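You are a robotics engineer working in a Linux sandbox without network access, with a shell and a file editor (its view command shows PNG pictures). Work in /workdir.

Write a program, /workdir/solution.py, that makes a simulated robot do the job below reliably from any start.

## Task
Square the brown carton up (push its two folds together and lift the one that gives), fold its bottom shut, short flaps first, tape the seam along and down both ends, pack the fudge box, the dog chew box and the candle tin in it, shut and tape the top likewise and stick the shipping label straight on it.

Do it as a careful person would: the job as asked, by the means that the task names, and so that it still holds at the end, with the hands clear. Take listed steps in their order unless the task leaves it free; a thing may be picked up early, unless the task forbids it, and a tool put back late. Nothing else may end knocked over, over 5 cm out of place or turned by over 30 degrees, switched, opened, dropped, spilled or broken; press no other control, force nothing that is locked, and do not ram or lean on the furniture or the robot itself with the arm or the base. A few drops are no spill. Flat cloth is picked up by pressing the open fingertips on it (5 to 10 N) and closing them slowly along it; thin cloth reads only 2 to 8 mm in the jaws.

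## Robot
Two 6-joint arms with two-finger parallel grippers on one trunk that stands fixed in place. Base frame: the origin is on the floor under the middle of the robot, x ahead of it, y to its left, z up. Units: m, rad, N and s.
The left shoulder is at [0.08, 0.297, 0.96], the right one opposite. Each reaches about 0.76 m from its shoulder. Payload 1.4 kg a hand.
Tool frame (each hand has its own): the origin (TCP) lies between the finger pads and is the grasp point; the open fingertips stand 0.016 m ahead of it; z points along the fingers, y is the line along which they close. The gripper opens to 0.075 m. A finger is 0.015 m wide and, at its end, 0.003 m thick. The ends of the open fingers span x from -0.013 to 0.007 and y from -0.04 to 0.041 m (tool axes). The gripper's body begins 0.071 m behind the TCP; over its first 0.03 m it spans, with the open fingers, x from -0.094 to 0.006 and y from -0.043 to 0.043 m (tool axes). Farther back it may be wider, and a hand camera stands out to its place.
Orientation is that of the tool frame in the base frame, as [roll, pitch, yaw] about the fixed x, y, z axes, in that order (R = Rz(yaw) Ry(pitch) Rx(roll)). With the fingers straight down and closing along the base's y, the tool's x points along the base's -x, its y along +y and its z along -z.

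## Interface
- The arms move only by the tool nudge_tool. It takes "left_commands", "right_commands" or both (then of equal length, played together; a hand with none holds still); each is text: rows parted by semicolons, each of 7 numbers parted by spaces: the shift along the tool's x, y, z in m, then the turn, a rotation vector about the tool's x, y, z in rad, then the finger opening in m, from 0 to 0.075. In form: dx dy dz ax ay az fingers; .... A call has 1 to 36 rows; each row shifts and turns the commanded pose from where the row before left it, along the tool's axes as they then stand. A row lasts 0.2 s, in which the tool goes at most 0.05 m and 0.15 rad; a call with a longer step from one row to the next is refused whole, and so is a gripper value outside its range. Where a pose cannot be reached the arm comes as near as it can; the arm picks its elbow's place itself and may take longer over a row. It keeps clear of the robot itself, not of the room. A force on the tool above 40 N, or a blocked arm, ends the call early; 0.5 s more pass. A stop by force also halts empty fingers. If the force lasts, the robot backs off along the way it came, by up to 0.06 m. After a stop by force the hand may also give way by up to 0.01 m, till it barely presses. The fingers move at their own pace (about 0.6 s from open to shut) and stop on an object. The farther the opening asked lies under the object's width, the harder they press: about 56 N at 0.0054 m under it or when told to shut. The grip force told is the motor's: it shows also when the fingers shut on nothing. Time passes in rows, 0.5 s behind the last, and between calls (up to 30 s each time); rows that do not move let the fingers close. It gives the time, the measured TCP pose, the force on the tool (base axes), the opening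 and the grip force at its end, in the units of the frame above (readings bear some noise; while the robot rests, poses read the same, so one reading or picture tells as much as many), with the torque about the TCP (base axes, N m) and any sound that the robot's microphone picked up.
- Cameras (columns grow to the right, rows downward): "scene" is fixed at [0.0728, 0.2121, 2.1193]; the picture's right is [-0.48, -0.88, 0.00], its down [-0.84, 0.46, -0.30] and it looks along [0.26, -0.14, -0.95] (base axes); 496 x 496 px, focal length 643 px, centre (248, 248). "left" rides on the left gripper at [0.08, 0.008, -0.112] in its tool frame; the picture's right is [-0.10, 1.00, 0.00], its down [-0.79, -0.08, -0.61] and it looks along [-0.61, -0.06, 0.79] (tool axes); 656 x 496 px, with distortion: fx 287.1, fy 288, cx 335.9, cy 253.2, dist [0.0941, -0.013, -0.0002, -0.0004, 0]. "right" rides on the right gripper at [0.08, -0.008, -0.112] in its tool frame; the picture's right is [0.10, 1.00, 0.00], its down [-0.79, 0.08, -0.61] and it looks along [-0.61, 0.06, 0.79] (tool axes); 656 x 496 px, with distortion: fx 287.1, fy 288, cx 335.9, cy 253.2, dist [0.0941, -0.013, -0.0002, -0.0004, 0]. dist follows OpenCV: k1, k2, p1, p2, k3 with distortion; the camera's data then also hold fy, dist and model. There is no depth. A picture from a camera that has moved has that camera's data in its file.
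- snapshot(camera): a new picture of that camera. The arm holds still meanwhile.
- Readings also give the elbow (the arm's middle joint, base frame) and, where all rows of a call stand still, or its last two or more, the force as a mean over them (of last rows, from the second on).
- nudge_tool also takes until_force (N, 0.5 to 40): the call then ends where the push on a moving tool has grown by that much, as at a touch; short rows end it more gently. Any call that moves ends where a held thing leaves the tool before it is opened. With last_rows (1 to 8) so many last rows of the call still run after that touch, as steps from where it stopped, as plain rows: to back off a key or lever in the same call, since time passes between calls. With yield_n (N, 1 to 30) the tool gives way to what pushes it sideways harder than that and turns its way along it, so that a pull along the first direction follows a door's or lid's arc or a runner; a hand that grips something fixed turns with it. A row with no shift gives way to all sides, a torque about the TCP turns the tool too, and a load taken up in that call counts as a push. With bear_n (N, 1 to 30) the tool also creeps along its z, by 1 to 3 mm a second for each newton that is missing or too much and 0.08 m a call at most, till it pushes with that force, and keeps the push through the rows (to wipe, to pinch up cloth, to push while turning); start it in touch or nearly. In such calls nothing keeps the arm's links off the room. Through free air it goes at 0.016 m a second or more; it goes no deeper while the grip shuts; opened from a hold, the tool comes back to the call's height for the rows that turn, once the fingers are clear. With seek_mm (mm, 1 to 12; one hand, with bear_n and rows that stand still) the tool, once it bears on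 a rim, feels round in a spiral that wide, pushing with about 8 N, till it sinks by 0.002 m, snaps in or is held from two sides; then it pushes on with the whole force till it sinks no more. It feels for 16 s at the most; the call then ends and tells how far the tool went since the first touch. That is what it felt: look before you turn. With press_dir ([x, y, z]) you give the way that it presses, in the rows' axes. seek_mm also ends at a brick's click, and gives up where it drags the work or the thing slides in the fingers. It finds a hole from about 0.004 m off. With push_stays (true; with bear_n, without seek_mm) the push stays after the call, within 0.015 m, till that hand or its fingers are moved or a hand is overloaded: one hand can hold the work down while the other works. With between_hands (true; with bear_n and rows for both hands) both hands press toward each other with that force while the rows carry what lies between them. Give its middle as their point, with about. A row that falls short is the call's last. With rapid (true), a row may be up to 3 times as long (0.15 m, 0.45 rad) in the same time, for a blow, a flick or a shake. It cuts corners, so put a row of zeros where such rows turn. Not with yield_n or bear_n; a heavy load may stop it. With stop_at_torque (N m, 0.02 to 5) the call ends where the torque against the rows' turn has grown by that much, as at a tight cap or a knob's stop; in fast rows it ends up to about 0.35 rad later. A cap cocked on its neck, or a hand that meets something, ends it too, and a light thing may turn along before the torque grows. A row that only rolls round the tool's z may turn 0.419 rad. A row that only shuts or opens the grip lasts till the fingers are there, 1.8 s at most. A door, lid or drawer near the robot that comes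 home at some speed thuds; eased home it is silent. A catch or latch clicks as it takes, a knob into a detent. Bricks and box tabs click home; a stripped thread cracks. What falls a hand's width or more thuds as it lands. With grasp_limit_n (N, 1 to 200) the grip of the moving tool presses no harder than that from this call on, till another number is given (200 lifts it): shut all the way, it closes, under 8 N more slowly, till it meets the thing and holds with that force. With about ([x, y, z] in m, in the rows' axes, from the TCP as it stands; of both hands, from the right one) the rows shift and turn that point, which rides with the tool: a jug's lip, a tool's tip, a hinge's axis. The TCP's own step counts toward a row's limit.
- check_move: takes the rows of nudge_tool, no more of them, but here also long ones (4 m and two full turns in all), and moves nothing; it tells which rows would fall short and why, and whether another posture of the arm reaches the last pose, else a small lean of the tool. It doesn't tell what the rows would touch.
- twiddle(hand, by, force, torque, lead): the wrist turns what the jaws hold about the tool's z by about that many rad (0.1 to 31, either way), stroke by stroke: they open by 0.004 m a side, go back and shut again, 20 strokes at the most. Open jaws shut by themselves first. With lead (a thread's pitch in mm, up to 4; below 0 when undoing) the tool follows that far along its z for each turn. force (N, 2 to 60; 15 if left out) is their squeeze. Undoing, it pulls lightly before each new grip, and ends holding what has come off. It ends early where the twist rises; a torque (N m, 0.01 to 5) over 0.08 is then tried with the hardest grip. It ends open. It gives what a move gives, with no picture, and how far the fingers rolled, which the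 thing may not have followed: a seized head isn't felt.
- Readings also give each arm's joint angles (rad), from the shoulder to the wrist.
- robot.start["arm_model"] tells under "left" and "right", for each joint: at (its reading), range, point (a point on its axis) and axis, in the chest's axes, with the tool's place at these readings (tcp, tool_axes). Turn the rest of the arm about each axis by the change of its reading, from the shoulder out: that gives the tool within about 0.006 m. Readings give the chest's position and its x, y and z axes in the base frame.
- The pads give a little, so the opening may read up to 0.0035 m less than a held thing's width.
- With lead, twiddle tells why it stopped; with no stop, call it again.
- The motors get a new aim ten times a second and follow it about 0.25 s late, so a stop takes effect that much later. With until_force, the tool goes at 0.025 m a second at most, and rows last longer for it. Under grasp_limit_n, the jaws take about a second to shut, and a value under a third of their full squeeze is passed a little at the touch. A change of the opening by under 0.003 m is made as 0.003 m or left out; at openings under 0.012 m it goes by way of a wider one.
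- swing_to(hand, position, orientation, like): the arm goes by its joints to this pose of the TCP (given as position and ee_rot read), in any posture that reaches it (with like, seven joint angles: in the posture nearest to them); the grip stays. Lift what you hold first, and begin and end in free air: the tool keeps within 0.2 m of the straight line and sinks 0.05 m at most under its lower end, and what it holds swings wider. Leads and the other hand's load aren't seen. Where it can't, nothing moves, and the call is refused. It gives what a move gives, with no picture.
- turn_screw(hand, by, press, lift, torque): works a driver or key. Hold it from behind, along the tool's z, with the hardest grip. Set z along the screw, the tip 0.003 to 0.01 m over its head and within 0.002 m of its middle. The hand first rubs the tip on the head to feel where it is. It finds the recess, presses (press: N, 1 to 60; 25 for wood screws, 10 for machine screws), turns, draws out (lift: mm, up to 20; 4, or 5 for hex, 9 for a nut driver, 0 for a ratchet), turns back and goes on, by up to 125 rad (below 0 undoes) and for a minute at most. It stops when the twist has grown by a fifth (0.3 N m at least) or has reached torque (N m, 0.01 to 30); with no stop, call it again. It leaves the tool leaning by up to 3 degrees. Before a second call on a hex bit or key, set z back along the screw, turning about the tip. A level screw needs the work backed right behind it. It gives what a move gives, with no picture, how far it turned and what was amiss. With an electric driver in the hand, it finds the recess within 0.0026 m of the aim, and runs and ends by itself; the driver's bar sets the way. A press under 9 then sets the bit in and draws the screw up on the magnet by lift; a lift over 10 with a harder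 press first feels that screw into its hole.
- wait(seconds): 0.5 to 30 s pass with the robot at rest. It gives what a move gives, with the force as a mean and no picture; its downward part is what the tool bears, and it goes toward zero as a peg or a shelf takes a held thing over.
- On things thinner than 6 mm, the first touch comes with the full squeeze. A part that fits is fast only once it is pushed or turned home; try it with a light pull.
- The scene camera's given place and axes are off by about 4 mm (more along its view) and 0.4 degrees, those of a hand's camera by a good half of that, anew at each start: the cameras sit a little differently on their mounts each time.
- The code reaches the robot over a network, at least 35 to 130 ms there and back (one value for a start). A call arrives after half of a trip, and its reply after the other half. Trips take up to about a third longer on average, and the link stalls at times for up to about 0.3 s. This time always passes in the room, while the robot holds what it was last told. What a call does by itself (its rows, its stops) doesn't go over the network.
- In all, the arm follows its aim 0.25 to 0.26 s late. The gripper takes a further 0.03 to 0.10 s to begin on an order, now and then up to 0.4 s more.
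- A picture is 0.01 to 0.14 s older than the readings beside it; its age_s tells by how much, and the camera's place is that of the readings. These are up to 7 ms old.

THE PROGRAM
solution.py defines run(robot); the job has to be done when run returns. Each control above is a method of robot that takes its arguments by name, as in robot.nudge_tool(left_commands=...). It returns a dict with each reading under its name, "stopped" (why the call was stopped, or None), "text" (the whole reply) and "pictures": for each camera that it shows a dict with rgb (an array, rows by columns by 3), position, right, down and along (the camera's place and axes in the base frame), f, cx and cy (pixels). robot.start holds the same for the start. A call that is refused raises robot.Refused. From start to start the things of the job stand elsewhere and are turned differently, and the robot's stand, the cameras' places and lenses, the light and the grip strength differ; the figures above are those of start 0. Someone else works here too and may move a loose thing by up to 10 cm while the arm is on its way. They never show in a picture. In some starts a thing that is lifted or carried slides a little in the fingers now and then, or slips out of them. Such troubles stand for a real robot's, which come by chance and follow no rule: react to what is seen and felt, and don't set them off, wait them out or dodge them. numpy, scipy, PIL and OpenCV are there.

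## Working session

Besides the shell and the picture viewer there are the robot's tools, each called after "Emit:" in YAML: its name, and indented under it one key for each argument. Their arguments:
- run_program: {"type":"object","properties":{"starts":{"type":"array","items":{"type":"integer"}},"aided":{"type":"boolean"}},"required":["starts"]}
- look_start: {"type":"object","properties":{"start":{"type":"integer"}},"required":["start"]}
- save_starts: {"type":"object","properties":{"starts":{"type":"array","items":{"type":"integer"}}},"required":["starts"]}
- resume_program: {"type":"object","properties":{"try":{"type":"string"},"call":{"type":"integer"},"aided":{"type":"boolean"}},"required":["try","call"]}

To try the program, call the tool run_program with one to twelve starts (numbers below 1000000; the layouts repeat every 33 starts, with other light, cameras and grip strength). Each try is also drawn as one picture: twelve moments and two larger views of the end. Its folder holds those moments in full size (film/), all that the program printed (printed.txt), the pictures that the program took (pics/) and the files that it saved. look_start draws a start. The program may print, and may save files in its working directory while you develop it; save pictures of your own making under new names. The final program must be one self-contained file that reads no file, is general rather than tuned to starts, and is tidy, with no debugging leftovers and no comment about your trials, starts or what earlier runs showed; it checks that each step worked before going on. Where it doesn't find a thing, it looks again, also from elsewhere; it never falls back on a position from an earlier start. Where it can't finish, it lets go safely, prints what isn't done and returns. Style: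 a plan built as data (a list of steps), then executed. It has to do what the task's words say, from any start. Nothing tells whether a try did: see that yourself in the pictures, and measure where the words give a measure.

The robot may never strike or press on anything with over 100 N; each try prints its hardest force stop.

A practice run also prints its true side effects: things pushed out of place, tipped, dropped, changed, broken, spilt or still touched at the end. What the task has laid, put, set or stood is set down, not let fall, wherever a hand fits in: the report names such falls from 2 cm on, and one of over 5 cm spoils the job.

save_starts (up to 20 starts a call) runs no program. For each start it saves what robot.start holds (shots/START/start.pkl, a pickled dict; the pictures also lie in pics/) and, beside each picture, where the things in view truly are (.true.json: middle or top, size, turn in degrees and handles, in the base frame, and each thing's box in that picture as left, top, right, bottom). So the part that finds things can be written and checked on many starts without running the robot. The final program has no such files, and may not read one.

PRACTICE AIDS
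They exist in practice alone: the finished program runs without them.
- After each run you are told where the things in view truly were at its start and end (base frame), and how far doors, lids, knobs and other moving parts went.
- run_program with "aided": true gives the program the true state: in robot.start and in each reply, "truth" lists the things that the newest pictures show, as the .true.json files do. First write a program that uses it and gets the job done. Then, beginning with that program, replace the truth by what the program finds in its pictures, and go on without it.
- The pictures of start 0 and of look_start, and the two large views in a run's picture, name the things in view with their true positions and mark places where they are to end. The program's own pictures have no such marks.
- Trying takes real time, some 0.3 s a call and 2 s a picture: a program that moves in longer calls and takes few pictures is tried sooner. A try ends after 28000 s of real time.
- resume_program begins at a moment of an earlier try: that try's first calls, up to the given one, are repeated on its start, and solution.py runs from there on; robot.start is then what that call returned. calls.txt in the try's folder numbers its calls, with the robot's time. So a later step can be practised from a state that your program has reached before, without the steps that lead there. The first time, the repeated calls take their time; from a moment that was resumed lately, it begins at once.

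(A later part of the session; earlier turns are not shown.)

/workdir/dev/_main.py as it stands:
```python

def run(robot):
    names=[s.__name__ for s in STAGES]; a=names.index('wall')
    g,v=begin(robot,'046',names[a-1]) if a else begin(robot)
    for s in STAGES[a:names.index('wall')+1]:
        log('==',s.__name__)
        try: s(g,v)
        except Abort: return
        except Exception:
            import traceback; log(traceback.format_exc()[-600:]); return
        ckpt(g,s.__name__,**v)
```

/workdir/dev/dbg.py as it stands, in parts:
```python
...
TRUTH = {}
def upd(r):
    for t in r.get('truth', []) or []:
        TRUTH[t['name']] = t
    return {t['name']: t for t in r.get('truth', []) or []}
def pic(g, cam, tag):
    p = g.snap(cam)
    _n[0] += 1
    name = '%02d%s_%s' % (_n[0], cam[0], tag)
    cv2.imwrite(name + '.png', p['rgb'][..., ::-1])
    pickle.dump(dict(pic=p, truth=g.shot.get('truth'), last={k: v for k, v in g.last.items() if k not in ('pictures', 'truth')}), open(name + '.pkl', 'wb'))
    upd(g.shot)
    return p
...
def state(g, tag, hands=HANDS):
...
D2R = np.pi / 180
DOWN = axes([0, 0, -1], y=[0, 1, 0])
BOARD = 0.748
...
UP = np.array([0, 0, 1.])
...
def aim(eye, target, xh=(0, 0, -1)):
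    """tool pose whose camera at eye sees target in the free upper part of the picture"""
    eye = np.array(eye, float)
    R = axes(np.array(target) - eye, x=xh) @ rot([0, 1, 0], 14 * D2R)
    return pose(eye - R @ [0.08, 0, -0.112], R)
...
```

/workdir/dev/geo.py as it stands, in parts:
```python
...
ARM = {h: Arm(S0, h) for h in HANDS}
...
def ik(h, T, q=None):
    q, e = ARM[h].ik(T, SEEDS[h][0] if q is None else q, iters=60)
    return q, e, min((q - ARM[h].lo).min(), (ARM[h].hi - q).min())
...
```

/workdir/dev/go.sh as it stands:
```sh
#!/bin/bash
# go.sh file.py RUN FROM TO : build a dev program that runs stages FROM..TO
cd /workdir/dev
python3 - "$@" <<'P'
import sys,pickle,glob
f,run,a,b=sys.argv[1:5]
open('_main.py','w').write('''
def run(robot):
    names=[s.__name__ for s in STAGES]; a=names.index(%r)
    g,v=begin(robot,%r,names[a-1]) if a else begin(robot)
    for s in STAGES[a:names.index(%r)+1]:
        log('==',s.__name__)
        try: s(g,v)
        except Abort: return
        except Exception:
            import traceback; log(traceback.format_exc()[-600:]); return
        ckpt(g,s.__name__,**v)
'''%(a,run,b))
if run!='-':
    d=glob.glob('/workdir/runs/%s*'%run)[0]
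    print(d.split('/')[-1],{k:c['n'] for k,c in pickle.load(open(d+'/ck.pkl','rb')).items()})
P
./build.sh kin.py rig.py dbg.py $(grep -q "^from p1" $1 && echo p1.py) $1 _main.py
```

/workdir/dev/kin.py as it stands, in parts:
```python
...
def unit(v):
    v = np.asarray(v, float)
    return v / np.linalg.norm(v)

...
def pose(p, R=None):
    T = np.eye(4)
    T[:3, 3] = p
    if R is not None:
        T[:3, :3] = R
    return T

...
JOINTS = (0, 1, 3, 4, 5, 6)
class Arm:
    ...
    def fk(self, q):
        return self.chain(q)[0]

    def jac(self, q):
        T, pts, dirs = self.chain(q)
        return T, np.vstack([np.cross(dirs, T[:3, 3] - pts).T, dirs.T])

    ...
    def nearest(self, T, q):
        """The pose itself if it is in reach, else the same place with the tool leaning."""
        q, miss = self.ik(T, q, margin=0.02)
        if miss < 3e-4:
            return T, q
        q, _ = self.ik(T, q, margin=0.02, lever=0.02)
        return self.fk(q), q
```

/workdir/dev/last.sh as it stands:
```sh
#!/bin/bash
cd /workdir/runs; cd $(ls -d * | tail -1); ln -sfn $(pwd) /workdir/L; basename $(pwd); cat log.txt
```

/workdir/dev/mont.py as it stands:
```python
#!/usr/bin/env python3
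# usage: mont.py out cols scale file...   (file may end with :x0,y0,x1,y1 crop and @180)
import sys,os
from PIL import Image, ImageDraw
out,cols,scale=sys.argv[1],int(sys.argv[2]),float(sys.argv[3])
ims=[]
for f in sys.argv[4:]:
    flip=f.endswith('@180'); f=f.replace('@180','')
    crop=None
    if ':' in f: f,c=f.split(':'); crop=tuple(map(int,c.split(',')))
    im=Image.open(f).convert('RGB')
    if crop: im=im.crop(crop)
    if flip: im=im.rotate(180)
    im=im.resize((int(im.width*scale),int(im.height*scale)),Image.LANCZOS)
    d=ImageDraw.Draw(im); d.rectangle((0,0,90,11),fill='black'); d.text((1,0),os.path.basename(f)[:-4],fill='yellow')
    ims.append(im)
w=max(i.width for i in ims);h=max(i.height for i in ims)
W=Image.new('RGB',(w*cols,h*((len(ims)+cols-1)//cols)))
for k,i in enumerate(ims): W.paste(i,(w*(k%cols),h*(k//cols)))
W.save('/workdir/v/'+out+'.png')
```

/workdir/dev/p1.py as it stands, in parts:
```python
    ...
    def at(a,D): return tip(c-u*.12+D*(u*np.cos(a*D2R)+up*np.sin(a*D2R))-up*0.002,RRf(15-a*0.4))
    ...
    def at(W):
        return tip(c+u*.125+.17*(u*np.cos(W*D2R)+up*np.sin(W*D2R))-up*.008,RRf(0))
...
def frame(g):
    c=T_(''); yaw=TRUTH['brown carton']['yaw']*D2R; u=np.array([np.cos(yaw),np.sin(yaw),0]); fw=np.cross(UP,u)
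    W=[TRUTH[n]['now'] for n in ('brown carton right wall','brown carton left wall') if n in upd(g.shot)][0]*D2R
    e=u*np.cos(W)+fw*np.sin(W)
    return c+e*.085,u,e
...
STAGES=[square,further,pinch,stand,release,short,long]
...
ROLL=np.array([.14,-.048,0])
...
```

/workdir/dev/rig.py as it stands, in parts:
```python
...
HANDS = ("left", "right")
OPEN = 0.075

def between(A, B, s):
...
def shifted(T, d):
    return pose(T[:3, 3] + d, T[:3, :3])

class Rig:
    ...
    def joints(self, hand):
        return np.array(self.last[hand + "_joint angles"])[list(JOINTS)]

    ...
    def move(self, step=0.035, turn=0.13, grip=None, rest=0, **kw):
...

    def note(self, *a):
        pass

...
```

View /workdir/v/a.png

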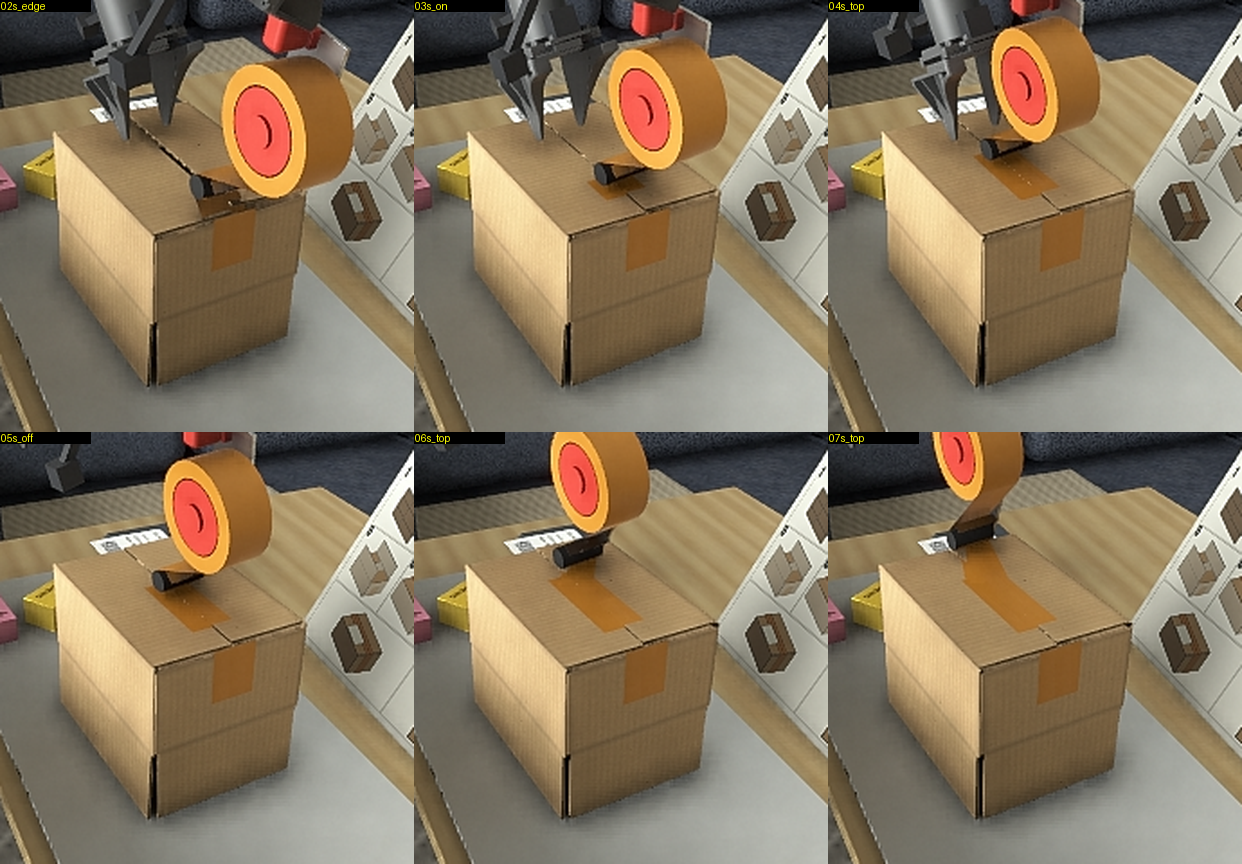

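```bash
cd /workdir/dev; cat > t7.py <<'E'
from geo import *
import glob
D=sum([pickle.load(open(f,'rb')) for f in glob.glob('/workdir/runs/*/data.pkl')],[])
for h in HANDS:
    A=[];B=[]
    for d in D:
        r=d['last']; q=np.array(r[h+'_joint angles'])[list(JOINTS)]
        T,J=ARM[h].jac(q)
        M=pose(r[h+'_position'],Rot.from_euler('xyz',r[h+'_ee_rot']).as_matrix())
        qm,_=ARM[h].ik(M,q); qc,e=ARM[h].ik(d['cmd'][h],qm)
        w=np.r_[r.get(h+'_mean force',r[h+'_contact_force']),r[h+'_moment']]
        A.append(qm-qc);B.append(J.T@w)
        if h=='right': print(np.degrees(qm-qc).round(1),(J.T@w).round(2))
    A=np.array(A);B=np.array(B)
    print(h,(A*B).sum(0)/(A*A).sum(0))
E
python3 t7.py
```

```text
left [ 60.299  86.335  71.155  -3.967  13.055 -40.966]
[ 0.6  0.4  1.2  2.9  2.1 -0.6] [ 0.08  0.68  0.67  0.25  0.12 -0.04]
[ 0.7  0.5  1.6  3.5  2.6 -0.8] [ 0.93  1.97  2.63  1.11 -0.03 -0.08]
[ 0.7  0.7  1.5  3.6  2.3 -0.8] [ 0.79  2.2   2.97  1.29  0.07 -0.09]
[-1.1  1.1  0.6  2.7  6.4 -5.1] [-2.23  1.22  0.64 -0.01  1.32 -0.93]
[0.5 1.  1.4 3.7 1.  0.3] [ 0.02  2.06  2.73  1.39  0.08 -0.07]
[ 0.7  0.1 -0.9  1.3  0.1  1.2] [-0.35 -1.2  -1.32 -0.45  0.01  0.17]
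[ 0.5 -0.4 -0.   0.3 -0.4  1. ] [-0.25 -0.27  0.58  0.65 -0.02  0.13]
[ 0.6 -0.3 -0.1  0.4 -0.2  1.1] [-0.07 -0.43  0.19  0.4  -0.09  0.12]
[-0.2 -0.3  0.2 -1.3  0.1  0.4] [-0.6   0.02  0.79  0.62  0.22  0.03]
[-0.2  0.2 -1.1  0.2  0.6 -0.4] [-1.36  0.28  1.11  1.2   0.48 -0.19]
right [ 54.46  104.256  76.213  13.298   8.828   9.829]
```

```bash
cd /workdir/dev; python3 - <<'E'
s=open('rig.py').read()
s=s.replace('''    def note(self''','''    def braced(self, hand, T, *loads):
        """The pose to command so that the soft arm rests at T under these (point, force) loads."""
        arm = self.arm[hand]
        T, q = arm.nearest(T, self.joints(hand))
        F, J = arm.jac(q)
        w = sum(np.r_[f, np.cross(p - T[:3, 3], f)] for p, f in loads)
        return arm.fk(q - J.T @ w / STIFFNESS)

    def strain(self, hand):
        """Joint torques that the room puts on the arm, from how far it lies off its command."""
        arm = self.arm[hand]
        q, _ = arm.ik(self.at(hand), self.joints(hand))
        return (q - arm.ik(self.cmd[hand], q)[0]) * STIFFNESS, q

    def note(self''').replace('OPEN = 0.075','OPEN = 0.075\nSTIFFNESS = np.array([80, 80, 80, 20, 10, 10.])')
open('rig.py','w').write(s)
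E
cat > e13.py <<'E'
from p1 import *
def gunat(c,u,s,z,th,x=0):
    t=-u; fw=np.cross(UP,u); a=th*D2R
    R=np.column_stack([-UP*np.cos(a)-t*np.sin(a),-t*np.cos(a)+UP*np.sin(a),-fw])
    return pose(c+t*s+UP*z+fw*x-R@ROLL,R)
def truegun(g,v):
    G=g.at('right')@np.linalg.inv(v['Hm']); upd(g.last); t=TRUTH['red tape gun']
    a=unit(G[:3,:3]@[-.0935,-.018,0]); b=unit(np.array(t['handles'][0])-t['centre'])
    return pose(t['centre'],Rot.from_rotvec(np.cross(a,b)).as_matrix()@G[:3,:3]),G
def gstate(g,v,tag):
    c,u=v['c'],v['u']; out=''
    for G in truegun(g,v)[::-1]:
        p=G[:3,3]+G[:3,:3]@ROLL-c
        out+=' (s%d z%d x%d th%.0f)'%(-p@u*1000,p[2]*1000,p@np.cross(UP,u)*1000,np.degrees(np.arctan2(G[:3,0]@u,-G[2,0])))
    G=g.at('right')@np.linalg.inv(v['Hm']); tau,q=g.strain('right'); T,J=g.arm['right'].jac(q)
    def Jp(p): return J[:3]+np.cross(J[3:].T,p-T[:3,3]).T
    tau=tau-Jp(G[:3,3]+G[:3,:3]@COM).T@(-UP*WEIGHT); w=1/np.array([1,1,1,.3,.15,.15])
    F=np.linalg.lstsq(Jp(G[:3,3]+G[:3,:3]@ROLL).T*w[:,None],tau*w,rcond=None)[0]
    state(g,tag+out+' F(%.1f %.1f %.1f)'%(-F@u,F[2],F@np.cross(UP,u)),[])
COM=np.array([.01,0,0]); WEIGHT=5.
def roller(g,v):
    c,u=v['c'],v['u']
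    def P(s,z,th,Fs=0,Fz=0,x=0):
        G=gunat(c,u,s,z,th,x)
        return g.braced('right',G@v['Hm'],(G[:3,3]+G[:3,:3]@COM,-UP*WEIGHT),(G[:3,3]+G[:3,:3]@ROLL,-u*Fs+UP*Fz))
    return P
def wall(g,v):
    pic(g,'scene','a'); c,u,e=frame(g); c[2]=BOARD+.189; v['c'],v['u']=c,u
    P=roller(g,v)
    def go(tag,*pts,step=.008): g.move(right=[P(*p) for p in pts],step=step,rest=1); gstate(g,v,tag)
    go('pre',(-.16,-.055,-25),step=.02)
    go('press',(-.135,-.055,-25),(-.135,-.055,-25,-4))
    go('up',(-.135,-.005,-15,-4,-1))
    go('edge',(-.132,.01,-5,-2,-1),(-.125,.018,5,-1,0))
    go('on',(-.115,.016,10,-1,1),(-.11,.0125,15,-1,5)); pic(g,'scene','on')
    go('top',(-.01,.0125,15,-1,5)); pic(g,'scene','top')
    g.move(left=[shifted(g.cmd['left'],UP*.09),shifted(g.cmd['left'],UP*.12-u*.25)],step=.02,rest=1)
    go('top',(.06,.0125,25,-1,5)); go('top',(.11,.0125,35,-1,5)); pic(g,'scene','top')
STAGES+=[wall]
E
./go.sh e13.py 046 wall wall
```

```text
046_start11 {'gun': 56}
built
```

Emit:
resume_program:
  try: "046_start11"
  call: 56
  aided: true

```text
start 11: the program ran to its end; ended at 169 s after 11 calls; force stops 0; side effects: parcel front bottom is still touched; parcel gun is still touched; picture: runs/049_start11/film.png
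truly, at the start (base frame, m): brown carton middle [0.425, -0.005, 0.75], turned -90.0 degrees; fudge box middle [0.31, 0.24, 0.766], turned -86.0 degrees; brown carton inside top [0.38, -0.005, 0.836], turned -90.0 degrees; dog chew box middle [0.418, 0.236, 0.768], turned -146.0 degrees; candle tin middle [0.315, -0.355, 0.768], turned -90.0 degrees; shipping label middle [0.545, 0.26, 0.823], turned -90.0 degrees; brown carton left bottom flap middle [0.335, 0.03, 0.757], turned to 0.0 degrees (shut 90.0, open 0.0); brown carton back bottom flap middle [0.331, -0.175, 0.76], turned to 0.0 degrees (shut 90.0, open 0.0); brown carton front bottom flap middle [0.331, -0.005, 0.75], turned to 0.0 degrees (shut 90.0, open 0.0); brown carton left wall middle [0.425, 0.03, 0.757], turned to 2.0 degrees (shut 90.0, open 0.0); label feeder middle [0.571, 0.26, 0.785], turned -90.0 degrees; brown carton right bottom flap middle [0.335, -0.21, 0.753], turned to -0.0 degrees (shut 90.0, open 0.0); brown carton back wall middle [0.425, -0.175, 0.76], turned to 178.0 degrees (shut 90.0, open 0.0); brown carton left top flap middle [0.515, 0.03, 0.757], turned to 0.0 degrees (shut 90.0, open 0.0); grey packing board middle [0.45, -0.09, 0.744], turned -90.0 degrees; brown carton right wall middle [0.425, -0.21, 0.753], turned to 2.0 degrees (shut 90.0, open 0.0)
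truly, at the end (base frame, m): brown carton middle [0.363, -0.09, 0.884], turned -85.0 degrees; fudge box middle [0.31, 0.24, 0.766], turned -86.0 degrees; brown carton inside top [0.449, -0.083, 0.929], turned -85.0 degrees; dog chew box middle [0.418, 0.236, 0.768], turned -146.0 degrees; candle tin middle [0.315, -0.355, 0.768], turned -90.0 degrees; shipping label middle [0.545, 0.26, 0.823], turned -90.0 degrees; brown carton left bottom flap middle [0.444, -0.002, 0.931], turned to 90.0 degrees (shut 90.0, open 0.0); brown carton back bottom flap middle [0.492, -0.075, 0.935], turned to 90.3 degrees (shut 90.0, open 0.0); red tape gun middle [0.45, -0.103, 1.099], turned -91.0 degrees; brown carton front bottom flap middle [0.406, -0.086, 0.935], turned to 90.3 degrees (shut 90.0, open 0.0); brown carton left wall middle [0.44, 0.041, 0.884], turned to 91.3 degrees (shut 90.0, open 0.0); brown carton back wall middle [0.535, -0.072, 0.884], turned to 88.7 degrees (shut 90.0, open 0.0); brown carton right bottom flap middle [0.454, -0.159, 0.931], turned to 90.0 degrees (shut 90.0, open 0.0); brown carton front top flap middle [0.361, -0.09, 0.791], turned to -1.9 degrees (shut 90.0, open 0.0); brown carton right wall middle [0.459, -0.202, 0.884], turned to 91.3 degrees (shut 90.0, open 0.0); grey packing board middle [0.45, -0.091, 0.744], turned -90.0 degrees
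truly, parts that move: brown carton left bottom flap turns from 90 (shut) to 0 (open) degrees: 0 at the start, 0 to 90 on the way, 90 at the end; brown carton back bottom flap turns from 90 (shut) to 0 (open) degrees: 0 at the start, 0 to 90.3 on the way, 90.3 at the end; brown carton front bottom flap turns from 90 (shut) to 0 (open) degrees: 0 at the start, 0 to 90.3 on the way, 90.3 at the end; brown carton left wall turns from 90 (shut) to 0 (open) degrees: 2 at the start, 2 to 91.3 on the way, 91.3 at the end; brown carton right bottom flap turns from 90 (shut) to 0 (open) degrees: -0 at the start, -0 to 90 on the way, 90 at the end; brown carton back wall turns from 90 (shut) to 0 (open) degrees: 178 at the start, 88.7 to 178 on the way, 88.7 at the end; brown carton left top flap turns from 90 (shut) to 0 (open) degrees: 0 at the start, 0 to 0 on the way, 0 at the end; brown carton right wall turns from 90 (shut) to 0 (open) degrees: 2 at the start, 2 to 91.3 on the way, 91.3 at the end
```

```bash
cd /workdir; dev/last.sh; dev/mont.py a 3 1.8 $(for f in L/0[2-7]s*.png; do echo $f:170,130,400,370; done)
```

```text
049_start11
resumed 153.0 152.9 0,0,0,0,0,0
== wall
pre (s-155 z-51 x-5 th-25) (s-150 z-48 x-8 th-26) F(-1.6 1.8 -3.0) t155 C[362,-89,884 y-85 t90] G[465,-334,994 y100 t89] L[545,260,823 y-90 t0] Fu[310,240,766 y-86 t0] Do[418,236,768 y-146 t0] Ti[315,-355,768 y-90 t0] bb=86 fb=90 lb=90 rb=90 ft=-2 W=91
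press (s-136 z-53 x0 th-25) (s-138 z-52 x-1 th-25) F(-4.5 0.6 -0.6) t157 G[468,-320,991 y98 t89]
  extra {'heard': 'rip, rip'}
up (s-135 z-3 x1 th-15) (s-137 z-3 x0 th-15) F(-4.1 -1.0 0.4) t160 heard=rip, rip G[466,-300,1056 y100 t89]
edge (s-111 z19 x-7 th3) (s-109 z19 x-10 th3) F(-0.2 2.1 -2.5) t162 C[363,-89,884 y-85 t90] G[454,-230,1099 y-117 t88]
  extra {'heard': 'rip'}
on (s-96 z13 x0 th13) (s-95 z13 x-2 th13) F(-0.1 5.9 -1.0) t165 heard=rip C[363,-90,884 y-85 t90] G[456,-190,1098 y-90 t88] bb=90
  extra {'heard': 'rip, rip'}
top (s-14 z14 x0 th15) (s-14 z14 x0 th15) F(-1.2 5.1 0.0) t168 heard=rip, rip G[450,-103,1099 y-91 t88]
  extra {'left hand out of reach, approached as far as the arm can': 'row 1 (row 1: the arm would meet the other arm; short by 0.011 m and 0.0 rad)'}
ABORT row 1 (row 1: the arm would meet the other arm; short by 0.011 m and 0.0 rad) t169 |l 442,-19,955 e0,0,0 r0,0,0 F-4,6,10 w49.8 |r 451,-70,1146 e2,-11,1 r-2,0,-2 F0,-3,-2 w21.7
```

View /workdir/v/a.png

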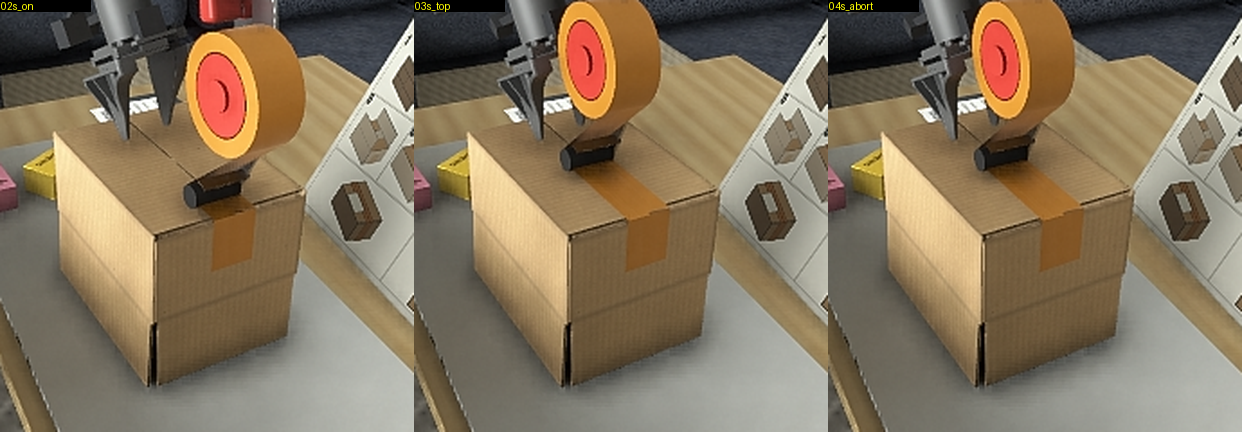

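```bash
cd /workdir/dev; python3 - <<'E'
s=open('e13.py').read()
a=s.index("    go('on',")
s=s[:a]+'''    go('on',(-.115,.016,10,-1,1),(-.11,.0125,10,-1,5),(-.06,.0125,5,-1,5))
    g.move(left=[shifted(g.cmd['left'],UP*.07),shifted(g.cmd['left'],UP*.12-u*.15),aim(c+[.0,.42,.12],c+[0,.14,-.02])],step=.03,rest=1)
    go('top',(.10,.0125,10,-1,5))
def end(g,v):
    c,u=v['c'],v['u']; P=roller(g,v)
    def go(tag,*pts,step=.008): g.move(right=[P(*p) for p in pts],step=step,rest=1); gstate(g,v,tag)
    go('edge',(.12,.0125,10,-1,3))
    go('out',(.135,.0125,10,-1,0),(.175,.0125,10,-1,0)); pic(g,'scene','out'); pic(g,'left','out')
    for th in (0,-10,-20,-30,-40):
        go('tilt',(.175,.0125,th,-1,0))
        if 'snap' in str(g.last.get('heard')): break
    pic(g,'scene','cut'); pic(g,'left','cut')
    go('away',(.19,.08,-10)); pic(g,'scene','away'); pic(g,'left','away')
STAGES+=[wall,end]
'''
open('e13.py','w').write(s)
E
./go.sh e13.py 046 wall end
```

```text
046_start11 {'gun': 56}
built
```

Emit:
resume_program:
  try: "046_start11"
  call: 56
  aided: true

```text
start 11: the program ran to its end; ended at 191 s after 21 calls; force stops 0; side effects: parcel gun is still touched; picture: runs/050_start11/film.png
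truly, at the start (base frame, m): brown carton middle [0.425, -0.005, 0.75], turned -90.0 degrees; fudge box middle [0.31, 0.24, 0.766], turned -86.0 degrees; brown carton inside top [0.38, -0.005, 0.836], turned -90.0 degrees; dog chew box middle [0.418, 0.236, 0.768], turned -146.0 degrees; candle tin middle [0.315, -0.355, 0.768], turned -90.0 degrees; shipping label middle [0.545, 0.26, 0.823], turned -90.0 degrees; brown carton left bottom flap middle [0.335, 0.03, 0.757], turned to 0.0 degrees (shut 90.0, open 0.0); brown carton back bottom flap middle [0.331, -0.175, 0.76], turned to 0.0 degrees (shut 90.0, open 0.0); brown carton front bottom flap middle [0.331, -0.005, 0.75], turned to 0.0 degrees (shut 90.0, open 0.0); brown carton left wall middle [0.425, 0.03, 0.757], turned to 2.0 degrees (shut 90.0, open 0.0); label feeder middle [0.571, 0.26, 0.785], turned -90.0 degrees; brown carton right bottom flap middle [0.335, -0.21, 0.753], turned to -0.0 degrees (shut 90.0, open 0.0); brown carton back wall middle [0.425, -0.175, 0.76], turned to 178.0 degrees (shut 90.0, open 0.0); brown carton left top flap middle [0.515, 0.03, 0.757], turned to 0.0 degrees (shut 90.0, open 0.0); grey packing board middle [0.45, -0.09, 0.744], turned -90.0 degrees; brown carton right wall middle [0.425, -0.21, 0.753], turned to 2.0 degrees (shut 90.0, open 0.0)
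truly, at the end (base frame, m): brown carton middle [0.359, -0.091, 0.884], turned -85.0 degrees; fudge box middle [0.31, 0.24, 0.766], turned -86.0 degrees; brown carton inside top [0.445, -0.084, 0.929], turned -85.0 degrees; dog chew box middle [0.418, 0.236, 0.768], turned -146.0 degrees; candle tin middle [0.315, -0.355, 0.768], turned -90.0 degrees; shipping label middle [0.545, 0.26, 0.823], turned -90.0 degrees; red tape gun middle [0.436, 0.037, 1.144], turned 105.0 degrees; brown carton left wall middle [0.436, 0.04, 0.884], turned to 91.3 degrees (shut 90.0, open 0.0); brown carton left bottom flap middle [0.44, -0.003, 0.931], turned to 90.0 degrees (shut 90.0, open 0.0); label feeder middle [0.571, 0.26, 0.785], turned -90.0 degrees; brown carton back bottom flap middle [0.489, -0.076, 0.935], turned to 90.3 degrees (shut 90.0, open 0.0); brown carton left top flap middle [0.436, 0.04, 0.795], turned to 0.0 degrees (shut 90.0, open 0.0); brown carton front bottom flap middle [0.402, -0.087, 0.935], turned to 90.3 degrees (shut 90.0, open 0.0); brown carton back wall middle [0.532, -0.073, 0.884], turned to 88.7 degrees (shut 90.0, open 0.0); brown carton right bottom flap middle [0.451, -0.16, 0.931], turned to 90.0 degrees (shut 90.0, open 0.0); brown carton back top flap middle [0.531, -0.073, 0.791], turned to 1.6 degrees (shut 90.0, open 0.0)
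truly, parts that move: brown carton left bottom flap turns from 90 (shut) to 0 (open) degrees: 0 at the start, 0 to 90 on the way, 90 at the end; brown carton back bottom flap turns from 90 (shut) to 0 (open) degrees: 0 at the start, 0 to 90.3 on the way, 90.3 at the end; brown carton front bottom flap turns from 90 (shut) to 0 (open) degrees: 0 at the start, 0 to 90.3 on the way, 90.3 at the end; brown carton left wall turns from 90 (shut) to 0 (open) degrees: 2 at the start, 2 to 91.3 on the way, 91.3 at the end; brown carton right bottom flap turns from 90 (shut) to 0 (open) degrees: -0 at the start, -0 to 90 on the way, 90 at the end; brown carton back wall turns from 90 (shut) to 0 (open) degrees: 178 at the start, 88.7 to 178 on the way, 88.7 at the end; brown carton left top flap turns from 90 (shut) to 0 (open) degrees: 0 at the start, 0 to 0 on the way, 0 at the end; brown carton right wall turns from 90 (shut) to 0 (open) degrees: 2 at the start, 2 to 91.3 on the way, 91.3 at the end
```

```bash
cd /workdir; dev/last.sh; dev/mont.py a 3 1.6 $(for f in L/0[2-7]s*.png; do echo $f:150,80,400,320; done) $(for f in L/0[2-7]l*.png; do echo $f:210,20,460,260@180; done)
```

```text
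050_start11
resumed 153.0 152.9 0,0,0,0,0,0
== wall
pre (s-155 z-51 x-4 th-25) (s-151 z-48 x-6 th-26) F(-1.5 1.7 -2.7) t155 C[362,-89,884 y-85 t90] G[466,-335,994 y100 t89] L[545,260,823 y-90 t0] Fu[310,240,766 y-86 t0] Do[418,236,768 y-146 t0] Ti[315,-355,768 y-90 t0] bb=86 fb=90 lb=90 rb=90 ft=-2 W=91
press (s-136 z-53 x-1 th-25) (s-138 z-52 x-2 th-25) F(-5.2 1.3 -1.8) t157 G[467,-320,991 y99 t89]
  extra {'heard': 'rip, rip'}
up (s-135 z-4 x1 th-15) (s-138 z-4 x-2 th-15) F(-4.0 -1.3 0.5) t160 heard=rip, rip G[466,-300,1056 y100 t89]
edge (s-111 z20 x-6 th3) (s-109 z19 x-10 th3) F(-0.2 2.0 -2.2) t162 C[363,-89,884 y-85 t90] G[454,-230,1099 y-114 t88]
  extra {'heard': 'rip'}
on (s-49 z13 x2 th4) (s-49 z13 x1 th4) F(-0.5 4.5 0.4) t166 heard=rip C[363,-90,884 y-85 t90] G[457,-166,1094 y-101 t89] bb=90
  lean left 447,203,1045 0mm 2deg
  extra {'heard': 'rip, rip, rip, rip'}
top (s113 z15 x2 th8) (s114 z13 x1 th8) F(-0.2 5.3 0.5) t175 heard=rip, rip, rip, rip C[359,-90,884 y-85 t90] G[441,7,1096 y-90 t89] ft=0
CKPT wall call 64
== end
edge (s132 z1 x-7 th9) (s132 z-2 x-8 th10) F(-0.3 0.6 0.0) t176 C[359,-91,884 y-85 t90] G[435,29,1081 y-102 t86]
out (s191 z14 x11 th6) (s192 z10 x11 th7) F(-0.2 0.4 -0.7) t178 G[437,81,1092 y-64 t92]
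tilt (s185 z13 x-4 th-1) (s186 z9 x-7 th-0) F(-0.6 0.1 -0.6) t180 G[431,57,1086 y-170 t88] lt=0
tilt (s185 z13 x-5 th-11) (s185 z9 x-9 th-10) F(-0.3 -0.3 -0.4) t182 G[433,33,1076 y111 t88]
tilt (s182 z12 x-8 th-21) (s182 z8 x-15 th-20) F(-0.7 -0.1 -0.9) t183 G[432,9,1061 y105 t88]
tilt (s182 z13 x-8 th-30) (s181 z9 x-12 th-30) F(-0.8 -0.2 -0.8) t185 G[435,-10,1044 y103 t87]
tilt (s184 z15 x-7 th-41) (s182 z11 x-11 th-40) F(0.2 -0.7 -0.0) t186 G[437,-24,1025 y100 t88]
  extra {'right hand out of reach, approached as far as the arm can': "row 18 (row 18: the arm can't take that pose from this posture; short by 0.003 m and 0.017 rad)", 'heard': 'snap'}
ABORT row 18 (row 18: the arm can't take that pose from this posture; short by 0.003 m and 0.017 rad) t191 heard=snap G[436,37,1144 y105 t89] bt=2 |l 446,204,1046 e0,1,1 r0,-1,0 F0,-1,0 w50.0 |r 439,45,1203 e0,0,0 r0,0,0 F-2,-3,-6 w21.7
```

View /workdir/v/a.png

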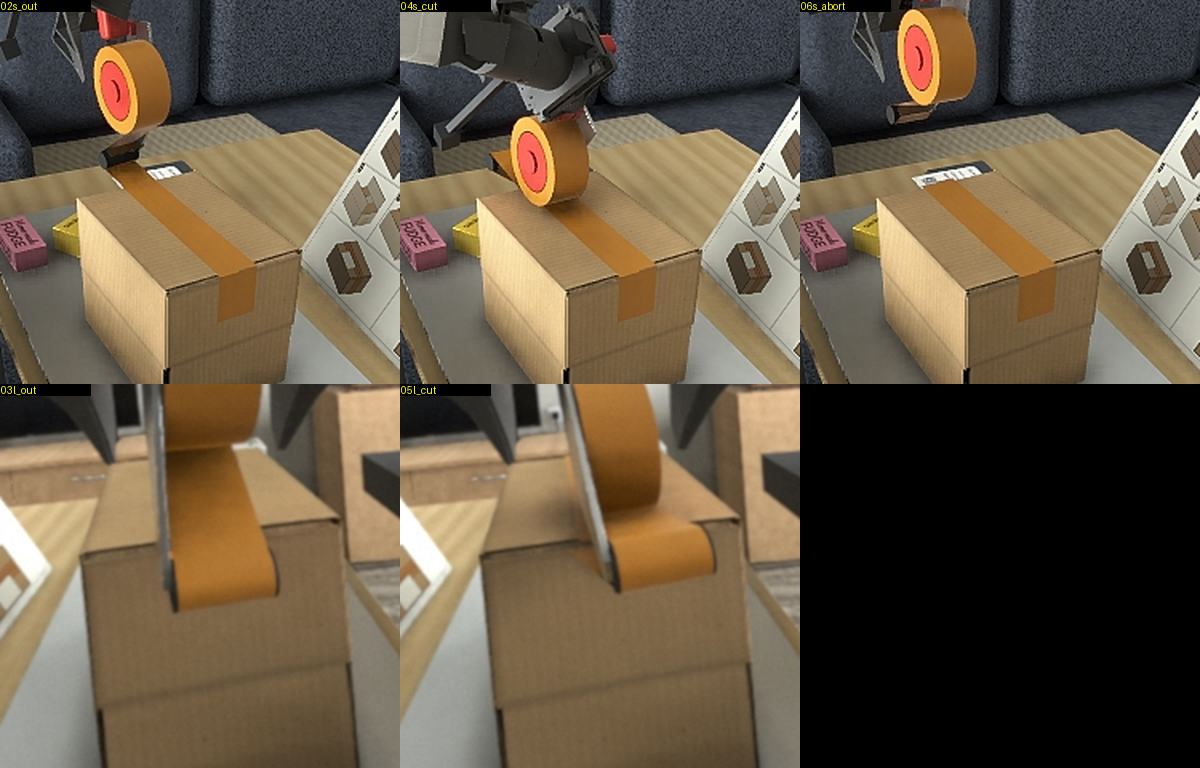

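```bash
cd /workdir; ls runs/00[3-9]* runs/01[0-2]* | grep -E "png|start" | head -70 | tr '\n' ' '; dev/mont.py a 3 4 runs/040*/02s_jam.png:380,360,496,450 runs/047*/05s_top.png:255,220,345,300 runs/049*/03s_top.png:240,170,330,250 runs/013*/04s_up.png:270,260,386,350
```

```text
runs/003_start0: film.png runs/004_start0: film.png runs/005_start11: 01s_low.png 02l_low.png 03r_low.png 04s_in.png 05l_in.png 06r_in.png 07s_a16.png 08r_a16.png 09s_a50.png 10r_a50.png 11s_a90.png 12r_a90.png 13s_a110.png 14r_a110.png 15s_rel.png film.png runs/006_start11: 01s_in.png 02l_in.png 03r_in.png 04s_a16.png 05s_a50.png 06s_a90.png 07s_a110.png 08s_rel.png film.png runs/007_start11: 01l_in.png 02r_in.png 03s_a16.png 04s_a50.png 05s_a90.png 06s_a110.png 07s_rel.png film.png runs/008_start11: 01r_in.png 02s_raised.png 03s_sq.png 04s_over.png 05s_rel.png film.png runs/009_start11: 01r_in.png 02s_raised.png 03s_sq.png 04s_over.png 05s_rel.png film.png runs/010_start11: film.png runs/011_start11: 01s_p45.png 02s_p95.png 03s_p125.png 04l_back.png 05s_end.png film.png runs/012_start11: film.png Traceback (most recent call last):
  File "/workdir/dev/mont.py", line 11, in <module>
    im=Image.open(f).convert('RGB')
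       ~~~~~~~~~~^^^
    fp = builtins.open(filename, "rb")
FileNotFoundError: [Errno 2] No such file or directory: 'runs/040*/02s_jam.png'
```

View /workdir/v/a.png

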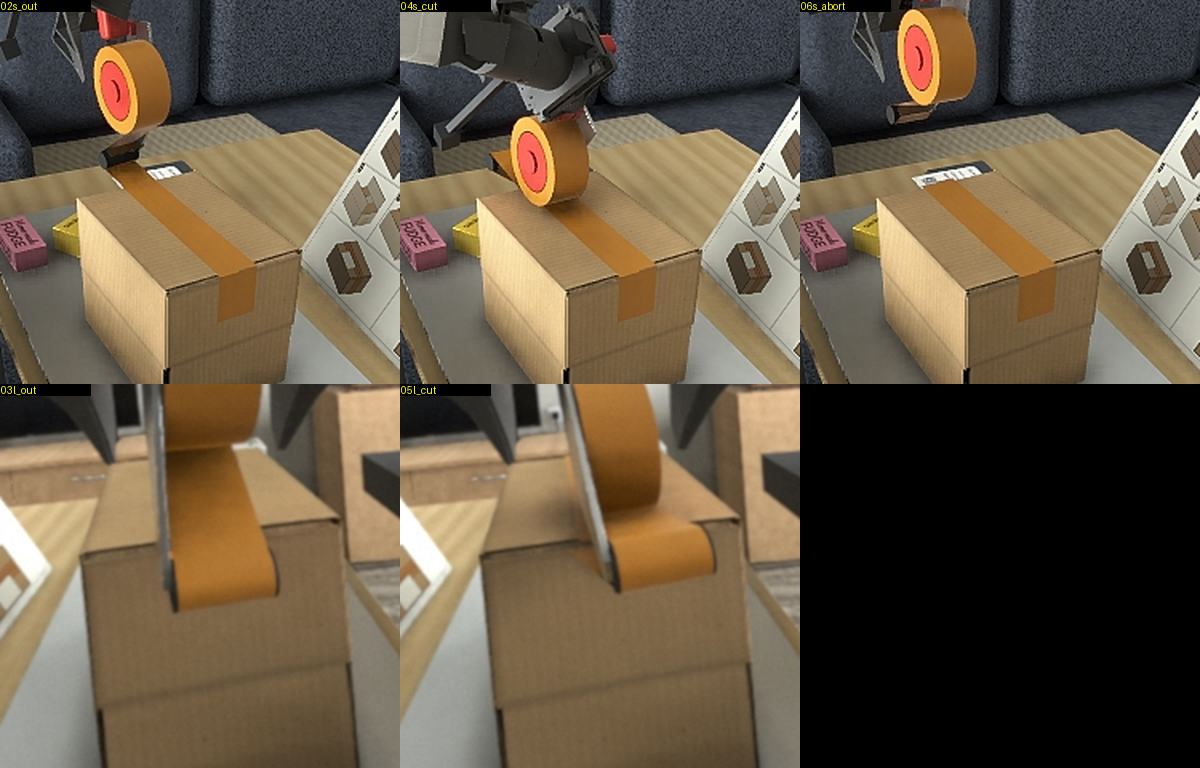

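```bash
cd /workdir; sed -i "s/    im=Image.open(f)/    f=sorted(__import__('glob').glob(f))[0]; im=Image.open(f)/" dev/mont.py; dev/mont.py a 3 4 runs/040*/02s_jam.png:390,360,496,450 runs/047*/05s_top.png:255,220,345,300 runs/049*/03s_top.png:240,170,330,250 runs/013*/04s_up.png:250,250,356,340 runs/048*/07s_top.png:220,140,326,230 runs/050*/06s_abort.png:200,90,306,180
```

```text
(no output)
```

View /workdir/v/a.png

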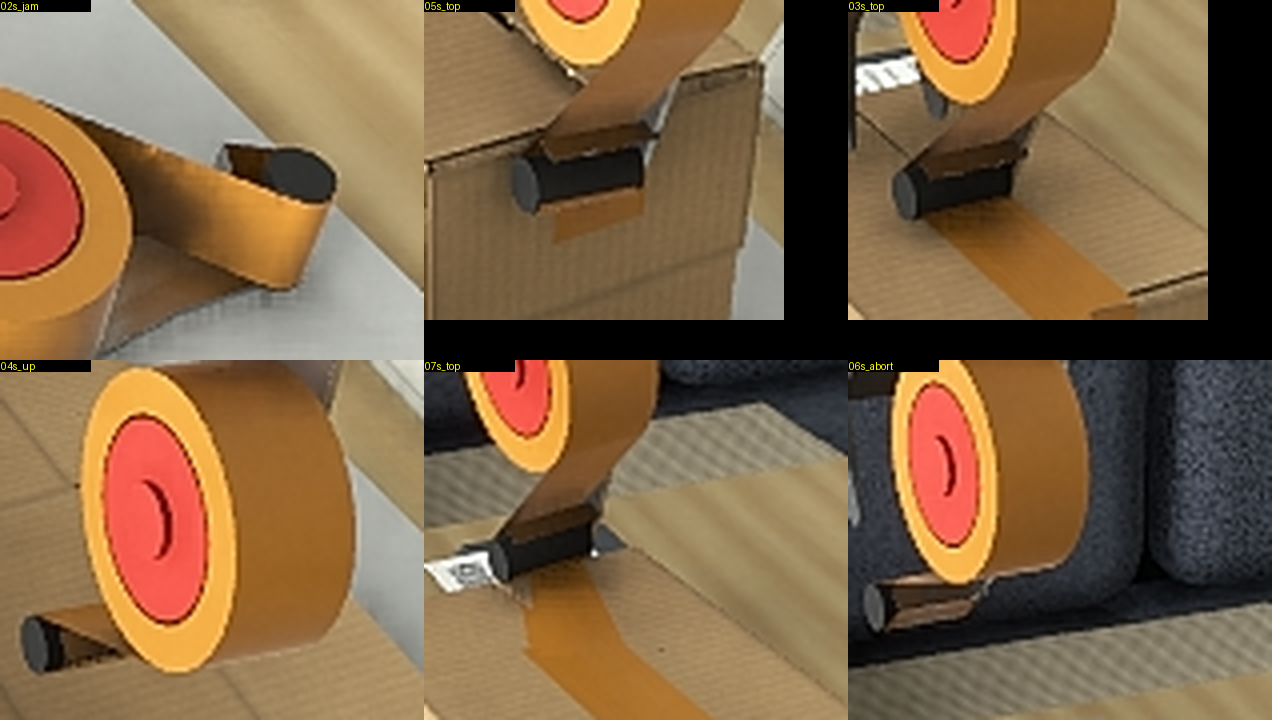

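```bash
cd /workdir/dev; python3 - <<'E'
s=open('e13.py').read()
a=s.index("    go('edge',(.12")
s=s[:a]+'''    g.move(left=pose([.3,.5,1.0],DOWN),right=P(.10,.0125,10,-1,5))
    go('lean',(.105,.0125,32,-1,5))
    go('edge',(.125,.012,32,-.5,3),(.133,.003,32,0,1))
    go('down',(.13,-.01,32),(.126,-.025,32))
    go('down',(.122,-.04,32))
    go('down',(.118,-.055,32)); pic(g,'scene','down')
    go('away',(.16,-.055,32),(.17,.05,10),(.0,.06,0),step=.02)
    g.move(left=aim(c+[.0,.36,.07],c+[0,.12,-.03]),grip=dict(left=.075)); pic(g,'left','away')
STAGES+=[wall,end]
'''
open('e13.py','w').write(s)
E
./go.sh e13.py 050 end end
```

```text
050_start11 {'wall': 64}
built
```

Emit:
resume_program:
  try: "050_start11"
  call: 64
  aided: true

```text
start 11: the program ran to its end; ended at 187 s after 9 calls; force stops 0; side effects: parcel gun is still touched; picture: runs/051_start11/film.png
truly, at the start (base frame, m): brown carton middle [0.425, -0.005, 0.75], turned -90.0 degrees; fudge box middle [0.31, 0.24, 0.766], turned -86.0 degrees; brown carton inside top [0.38, -0.005, 0.836], turned -90.0 degrees; dog chew box middle [0.418, 0.236, 0.768], turned -146.0 degrees; candle tin middle [0.315, -0.355, 0.768], turned -90.0 degrees; shipping label middle [0.545, 0.26, 0.823], turned -90.0 degrees; brown carton left bottom flap middle [0.335, 0.03, 0.757], turned to 0.0 degrees (shut 90.0, open 0.0); brown carton back bottom flap middle [0.331, -0.175, 0.76], turned to 0.0 degrees (shut 90.0, open 0.0); brown carton front bottom flap middle [0.331, -0.005, 0.75], turned to 0.0 degrees (shut 90.0, open 0.0); brown carton left wall middle [0.425, 0.03, 0.757], turned to 2.0 degrees (shut 90.0, open 0.0); label feeder middle [0.571, 0.26, 0.785],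 turned -90.0 degrees; brown carton right bottom flap middle [0.335, -0.21, 0.753], turned to -0.0 degrees (shut 90.0, open 0.0); brown carton back wall middle [0.425, -0.175, 0.76], turned to 178.0 degrees (shut 90.0, open 0.0); brown carton left top flap middle [0.515, 0.03, 0.757], turned to 0.0 degrees (shut 90.0, open 0.0); grey packing board middle [0.45, -0.09, 0.744], turned -90.0 degrees; brown carton right wall middle [0.425, -0.21, 0.753], turned to 2.0 degrees (shut 90.0, open 0.0)
truly, at the end (base frame, m): brown carton middle [0.362, -0.104, 0.884], turned -85.0 degrees; fudge box middle [0.31, 0.24, 0.766], turned -86.0 degrees; brown carton inside top [0.448, -0.097, 0.929], turned -85.0 degrees; dog chew box middle [0.418, 0.236, 0.768], turned -146.0 degrees; candle tin middle [0.315, -0.355, 0.768], turned -90.0 degrees; shipping label middle [0.545, 0.26, 0.823], turned -90.0 degrees; red tape gun middle [0.443, 0.086, 1.026], turned -76.0 degrees; brown carton left bottom flap middle [0.442, -0.016, 0.931], turned to 90.0 degrees (shut 90.0, open 0.0); brown carton left wall middle [0.437, 0.027, 0.884], turned to 91.3 degrees (shut 90.0, open 0.0); brown carton back bottom flap middle [0.491, -0.089, 0.935], turned to 90.3 degrees (shut 90.0, open 0.0); brown carton front bottom flap middle [0.405, -0.1, 0.935], turned to 90.2 degrees (shut 90.0, open 0.0); brown carton back wall middle [0.534, -0.085, 0.884], turned to 88.7 degrees (shut 90.0, open 0.0); brown carton right bottom flap middle [0.454, -0.173, 0.931], turned to 90.0 degrees (shut 90.0, open 0.0); label feeder middle [0.571, 0.26, 0.785], turned -90.0 degrees; brown carton front top flap middle [0.362, -0.104, 0.791], turned to -0.1 degrees (shut 90.0, open 0.0); grey packing board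 middle [0.45, -0.091, 0.744], turned -90.0 degrees
truly, parts that move: brown carton left bottom flap turns from 90 (shut) to 0 (open) degrees: 0 at the start, 0 to 90 on the way, 90 at the end; brown carton back bottom flap turns from 90 (shut) to 0 (open) degrees: 0 at the start, 0 to 90.3 on the way, 90.3 at the end; brown carton front bottom flap turns from 90 (shut) to 0 (open) degrees: 0 at the start, 0 to 90.3 on the way, 90.2 at the end; brown carton left wall turns from 90 (shut) to 0 (open) degrees: 2 at the start, 2 to 91.3 on the way, 91.3 at the end; brown carton right bottom flap turns from 90 (shut) to 0 (open) degrees: -0 at the start, -0 to 90 on the way, 90 at the end; brown carton back wall turns from 90 (shut) to 0 (open) degrees: 178 at the start, 88.7 to 178 on the way, 88.7 at the end; brown carton left top flap turns from 90 (shut) to 0 (open) degrees: 0 at the start, 0 to 0 on the way, 0 at the end; brown carton right wall turns from 90 (shut) to 0 (open) degrees: 2 at the start, 2 to 91.3 on the way, 91.3 at the end
```

```bash
cd /workdir; dev/last.sh; dev/mont.py a 2 1.6 $(for f in L/0[1-7]s*.png; do echo $f:100,80,400,320; done) $(for f in L/0[2-7]l*.png; do echo $f:180,20,480,260@180; done)
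```

```text
051_start11
resumed 174.6 174.6 0,0,0,0,0,0
== end
  extra {'heard': 'snap'}
lean (s139 z-15 x21 th26) (s141 z-19 x21 th27) F(0.4 0.9 -0.3) t181 heard=snap C[361,-100,884 y-85 t90] G[442,82,1064 y-72 t92] L[545,260,823 y-90 t0] Fu[310,240,766 y-86 t0] Do[418,236,768 y-146 t0] Ti[315,-355,768 y-90 t0] bb=90 fb=90 lb=90 rb=90 ft=0 W=91
edge (s143 z0 x39 th29) (s143 z-3 x41 th30) F(0.2 0.4 -0.4) t182 G[448,93,1077 y-65 t96]
down (s129 z-25 x25 th31) (s132 z-28 x24 th32) F(0.5 0.7 1.8) t184 G[440,84,1052 y-72 t94]
down (s127 z-34 x21 th30) (s131 z-39 x22 th31) F(0.7 1.6 0.8) t185 C[361,-101,884 y-85 t90] G[440,81,1042 y-74 t93]
down (s125 z-48 x16 th30) (s128 z-52 x14 th31) F(1.1 1.8 1.2) t186 C[362,-104,884 y-85 t90] G[438,78,1029 y-77 t92]
  extra {'right hand out of reach, approached as far as the arm can': 'row 2 (row 2: the arm is stretched; short by 0.016 m and 0.035 rad)'}
ABORT row 2 (row 2: the arm is stretched; short by 0.016 m and 0.035 rad) t187 G[443,86,1026 y-76 t93] |l 302,499,1000 e2,-1,0 r0,-1,0 F-1,0,0 w50.0 |r 434,127,1068 e0,0,0 r0,0,0 F0,0,-3 w21.7
Traceback (most recent call last):
  File "/workdir/dev/mont.py", line 11, in <module>
    f=sorted(__import__('glob').glob(f))[0]; im=Image.open(f).convert('RGB')
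      ~~~~~~~~~~~~~~~~~~~~~~~~~~~~~~~~~~^^^
IndexError: list index out of range
```

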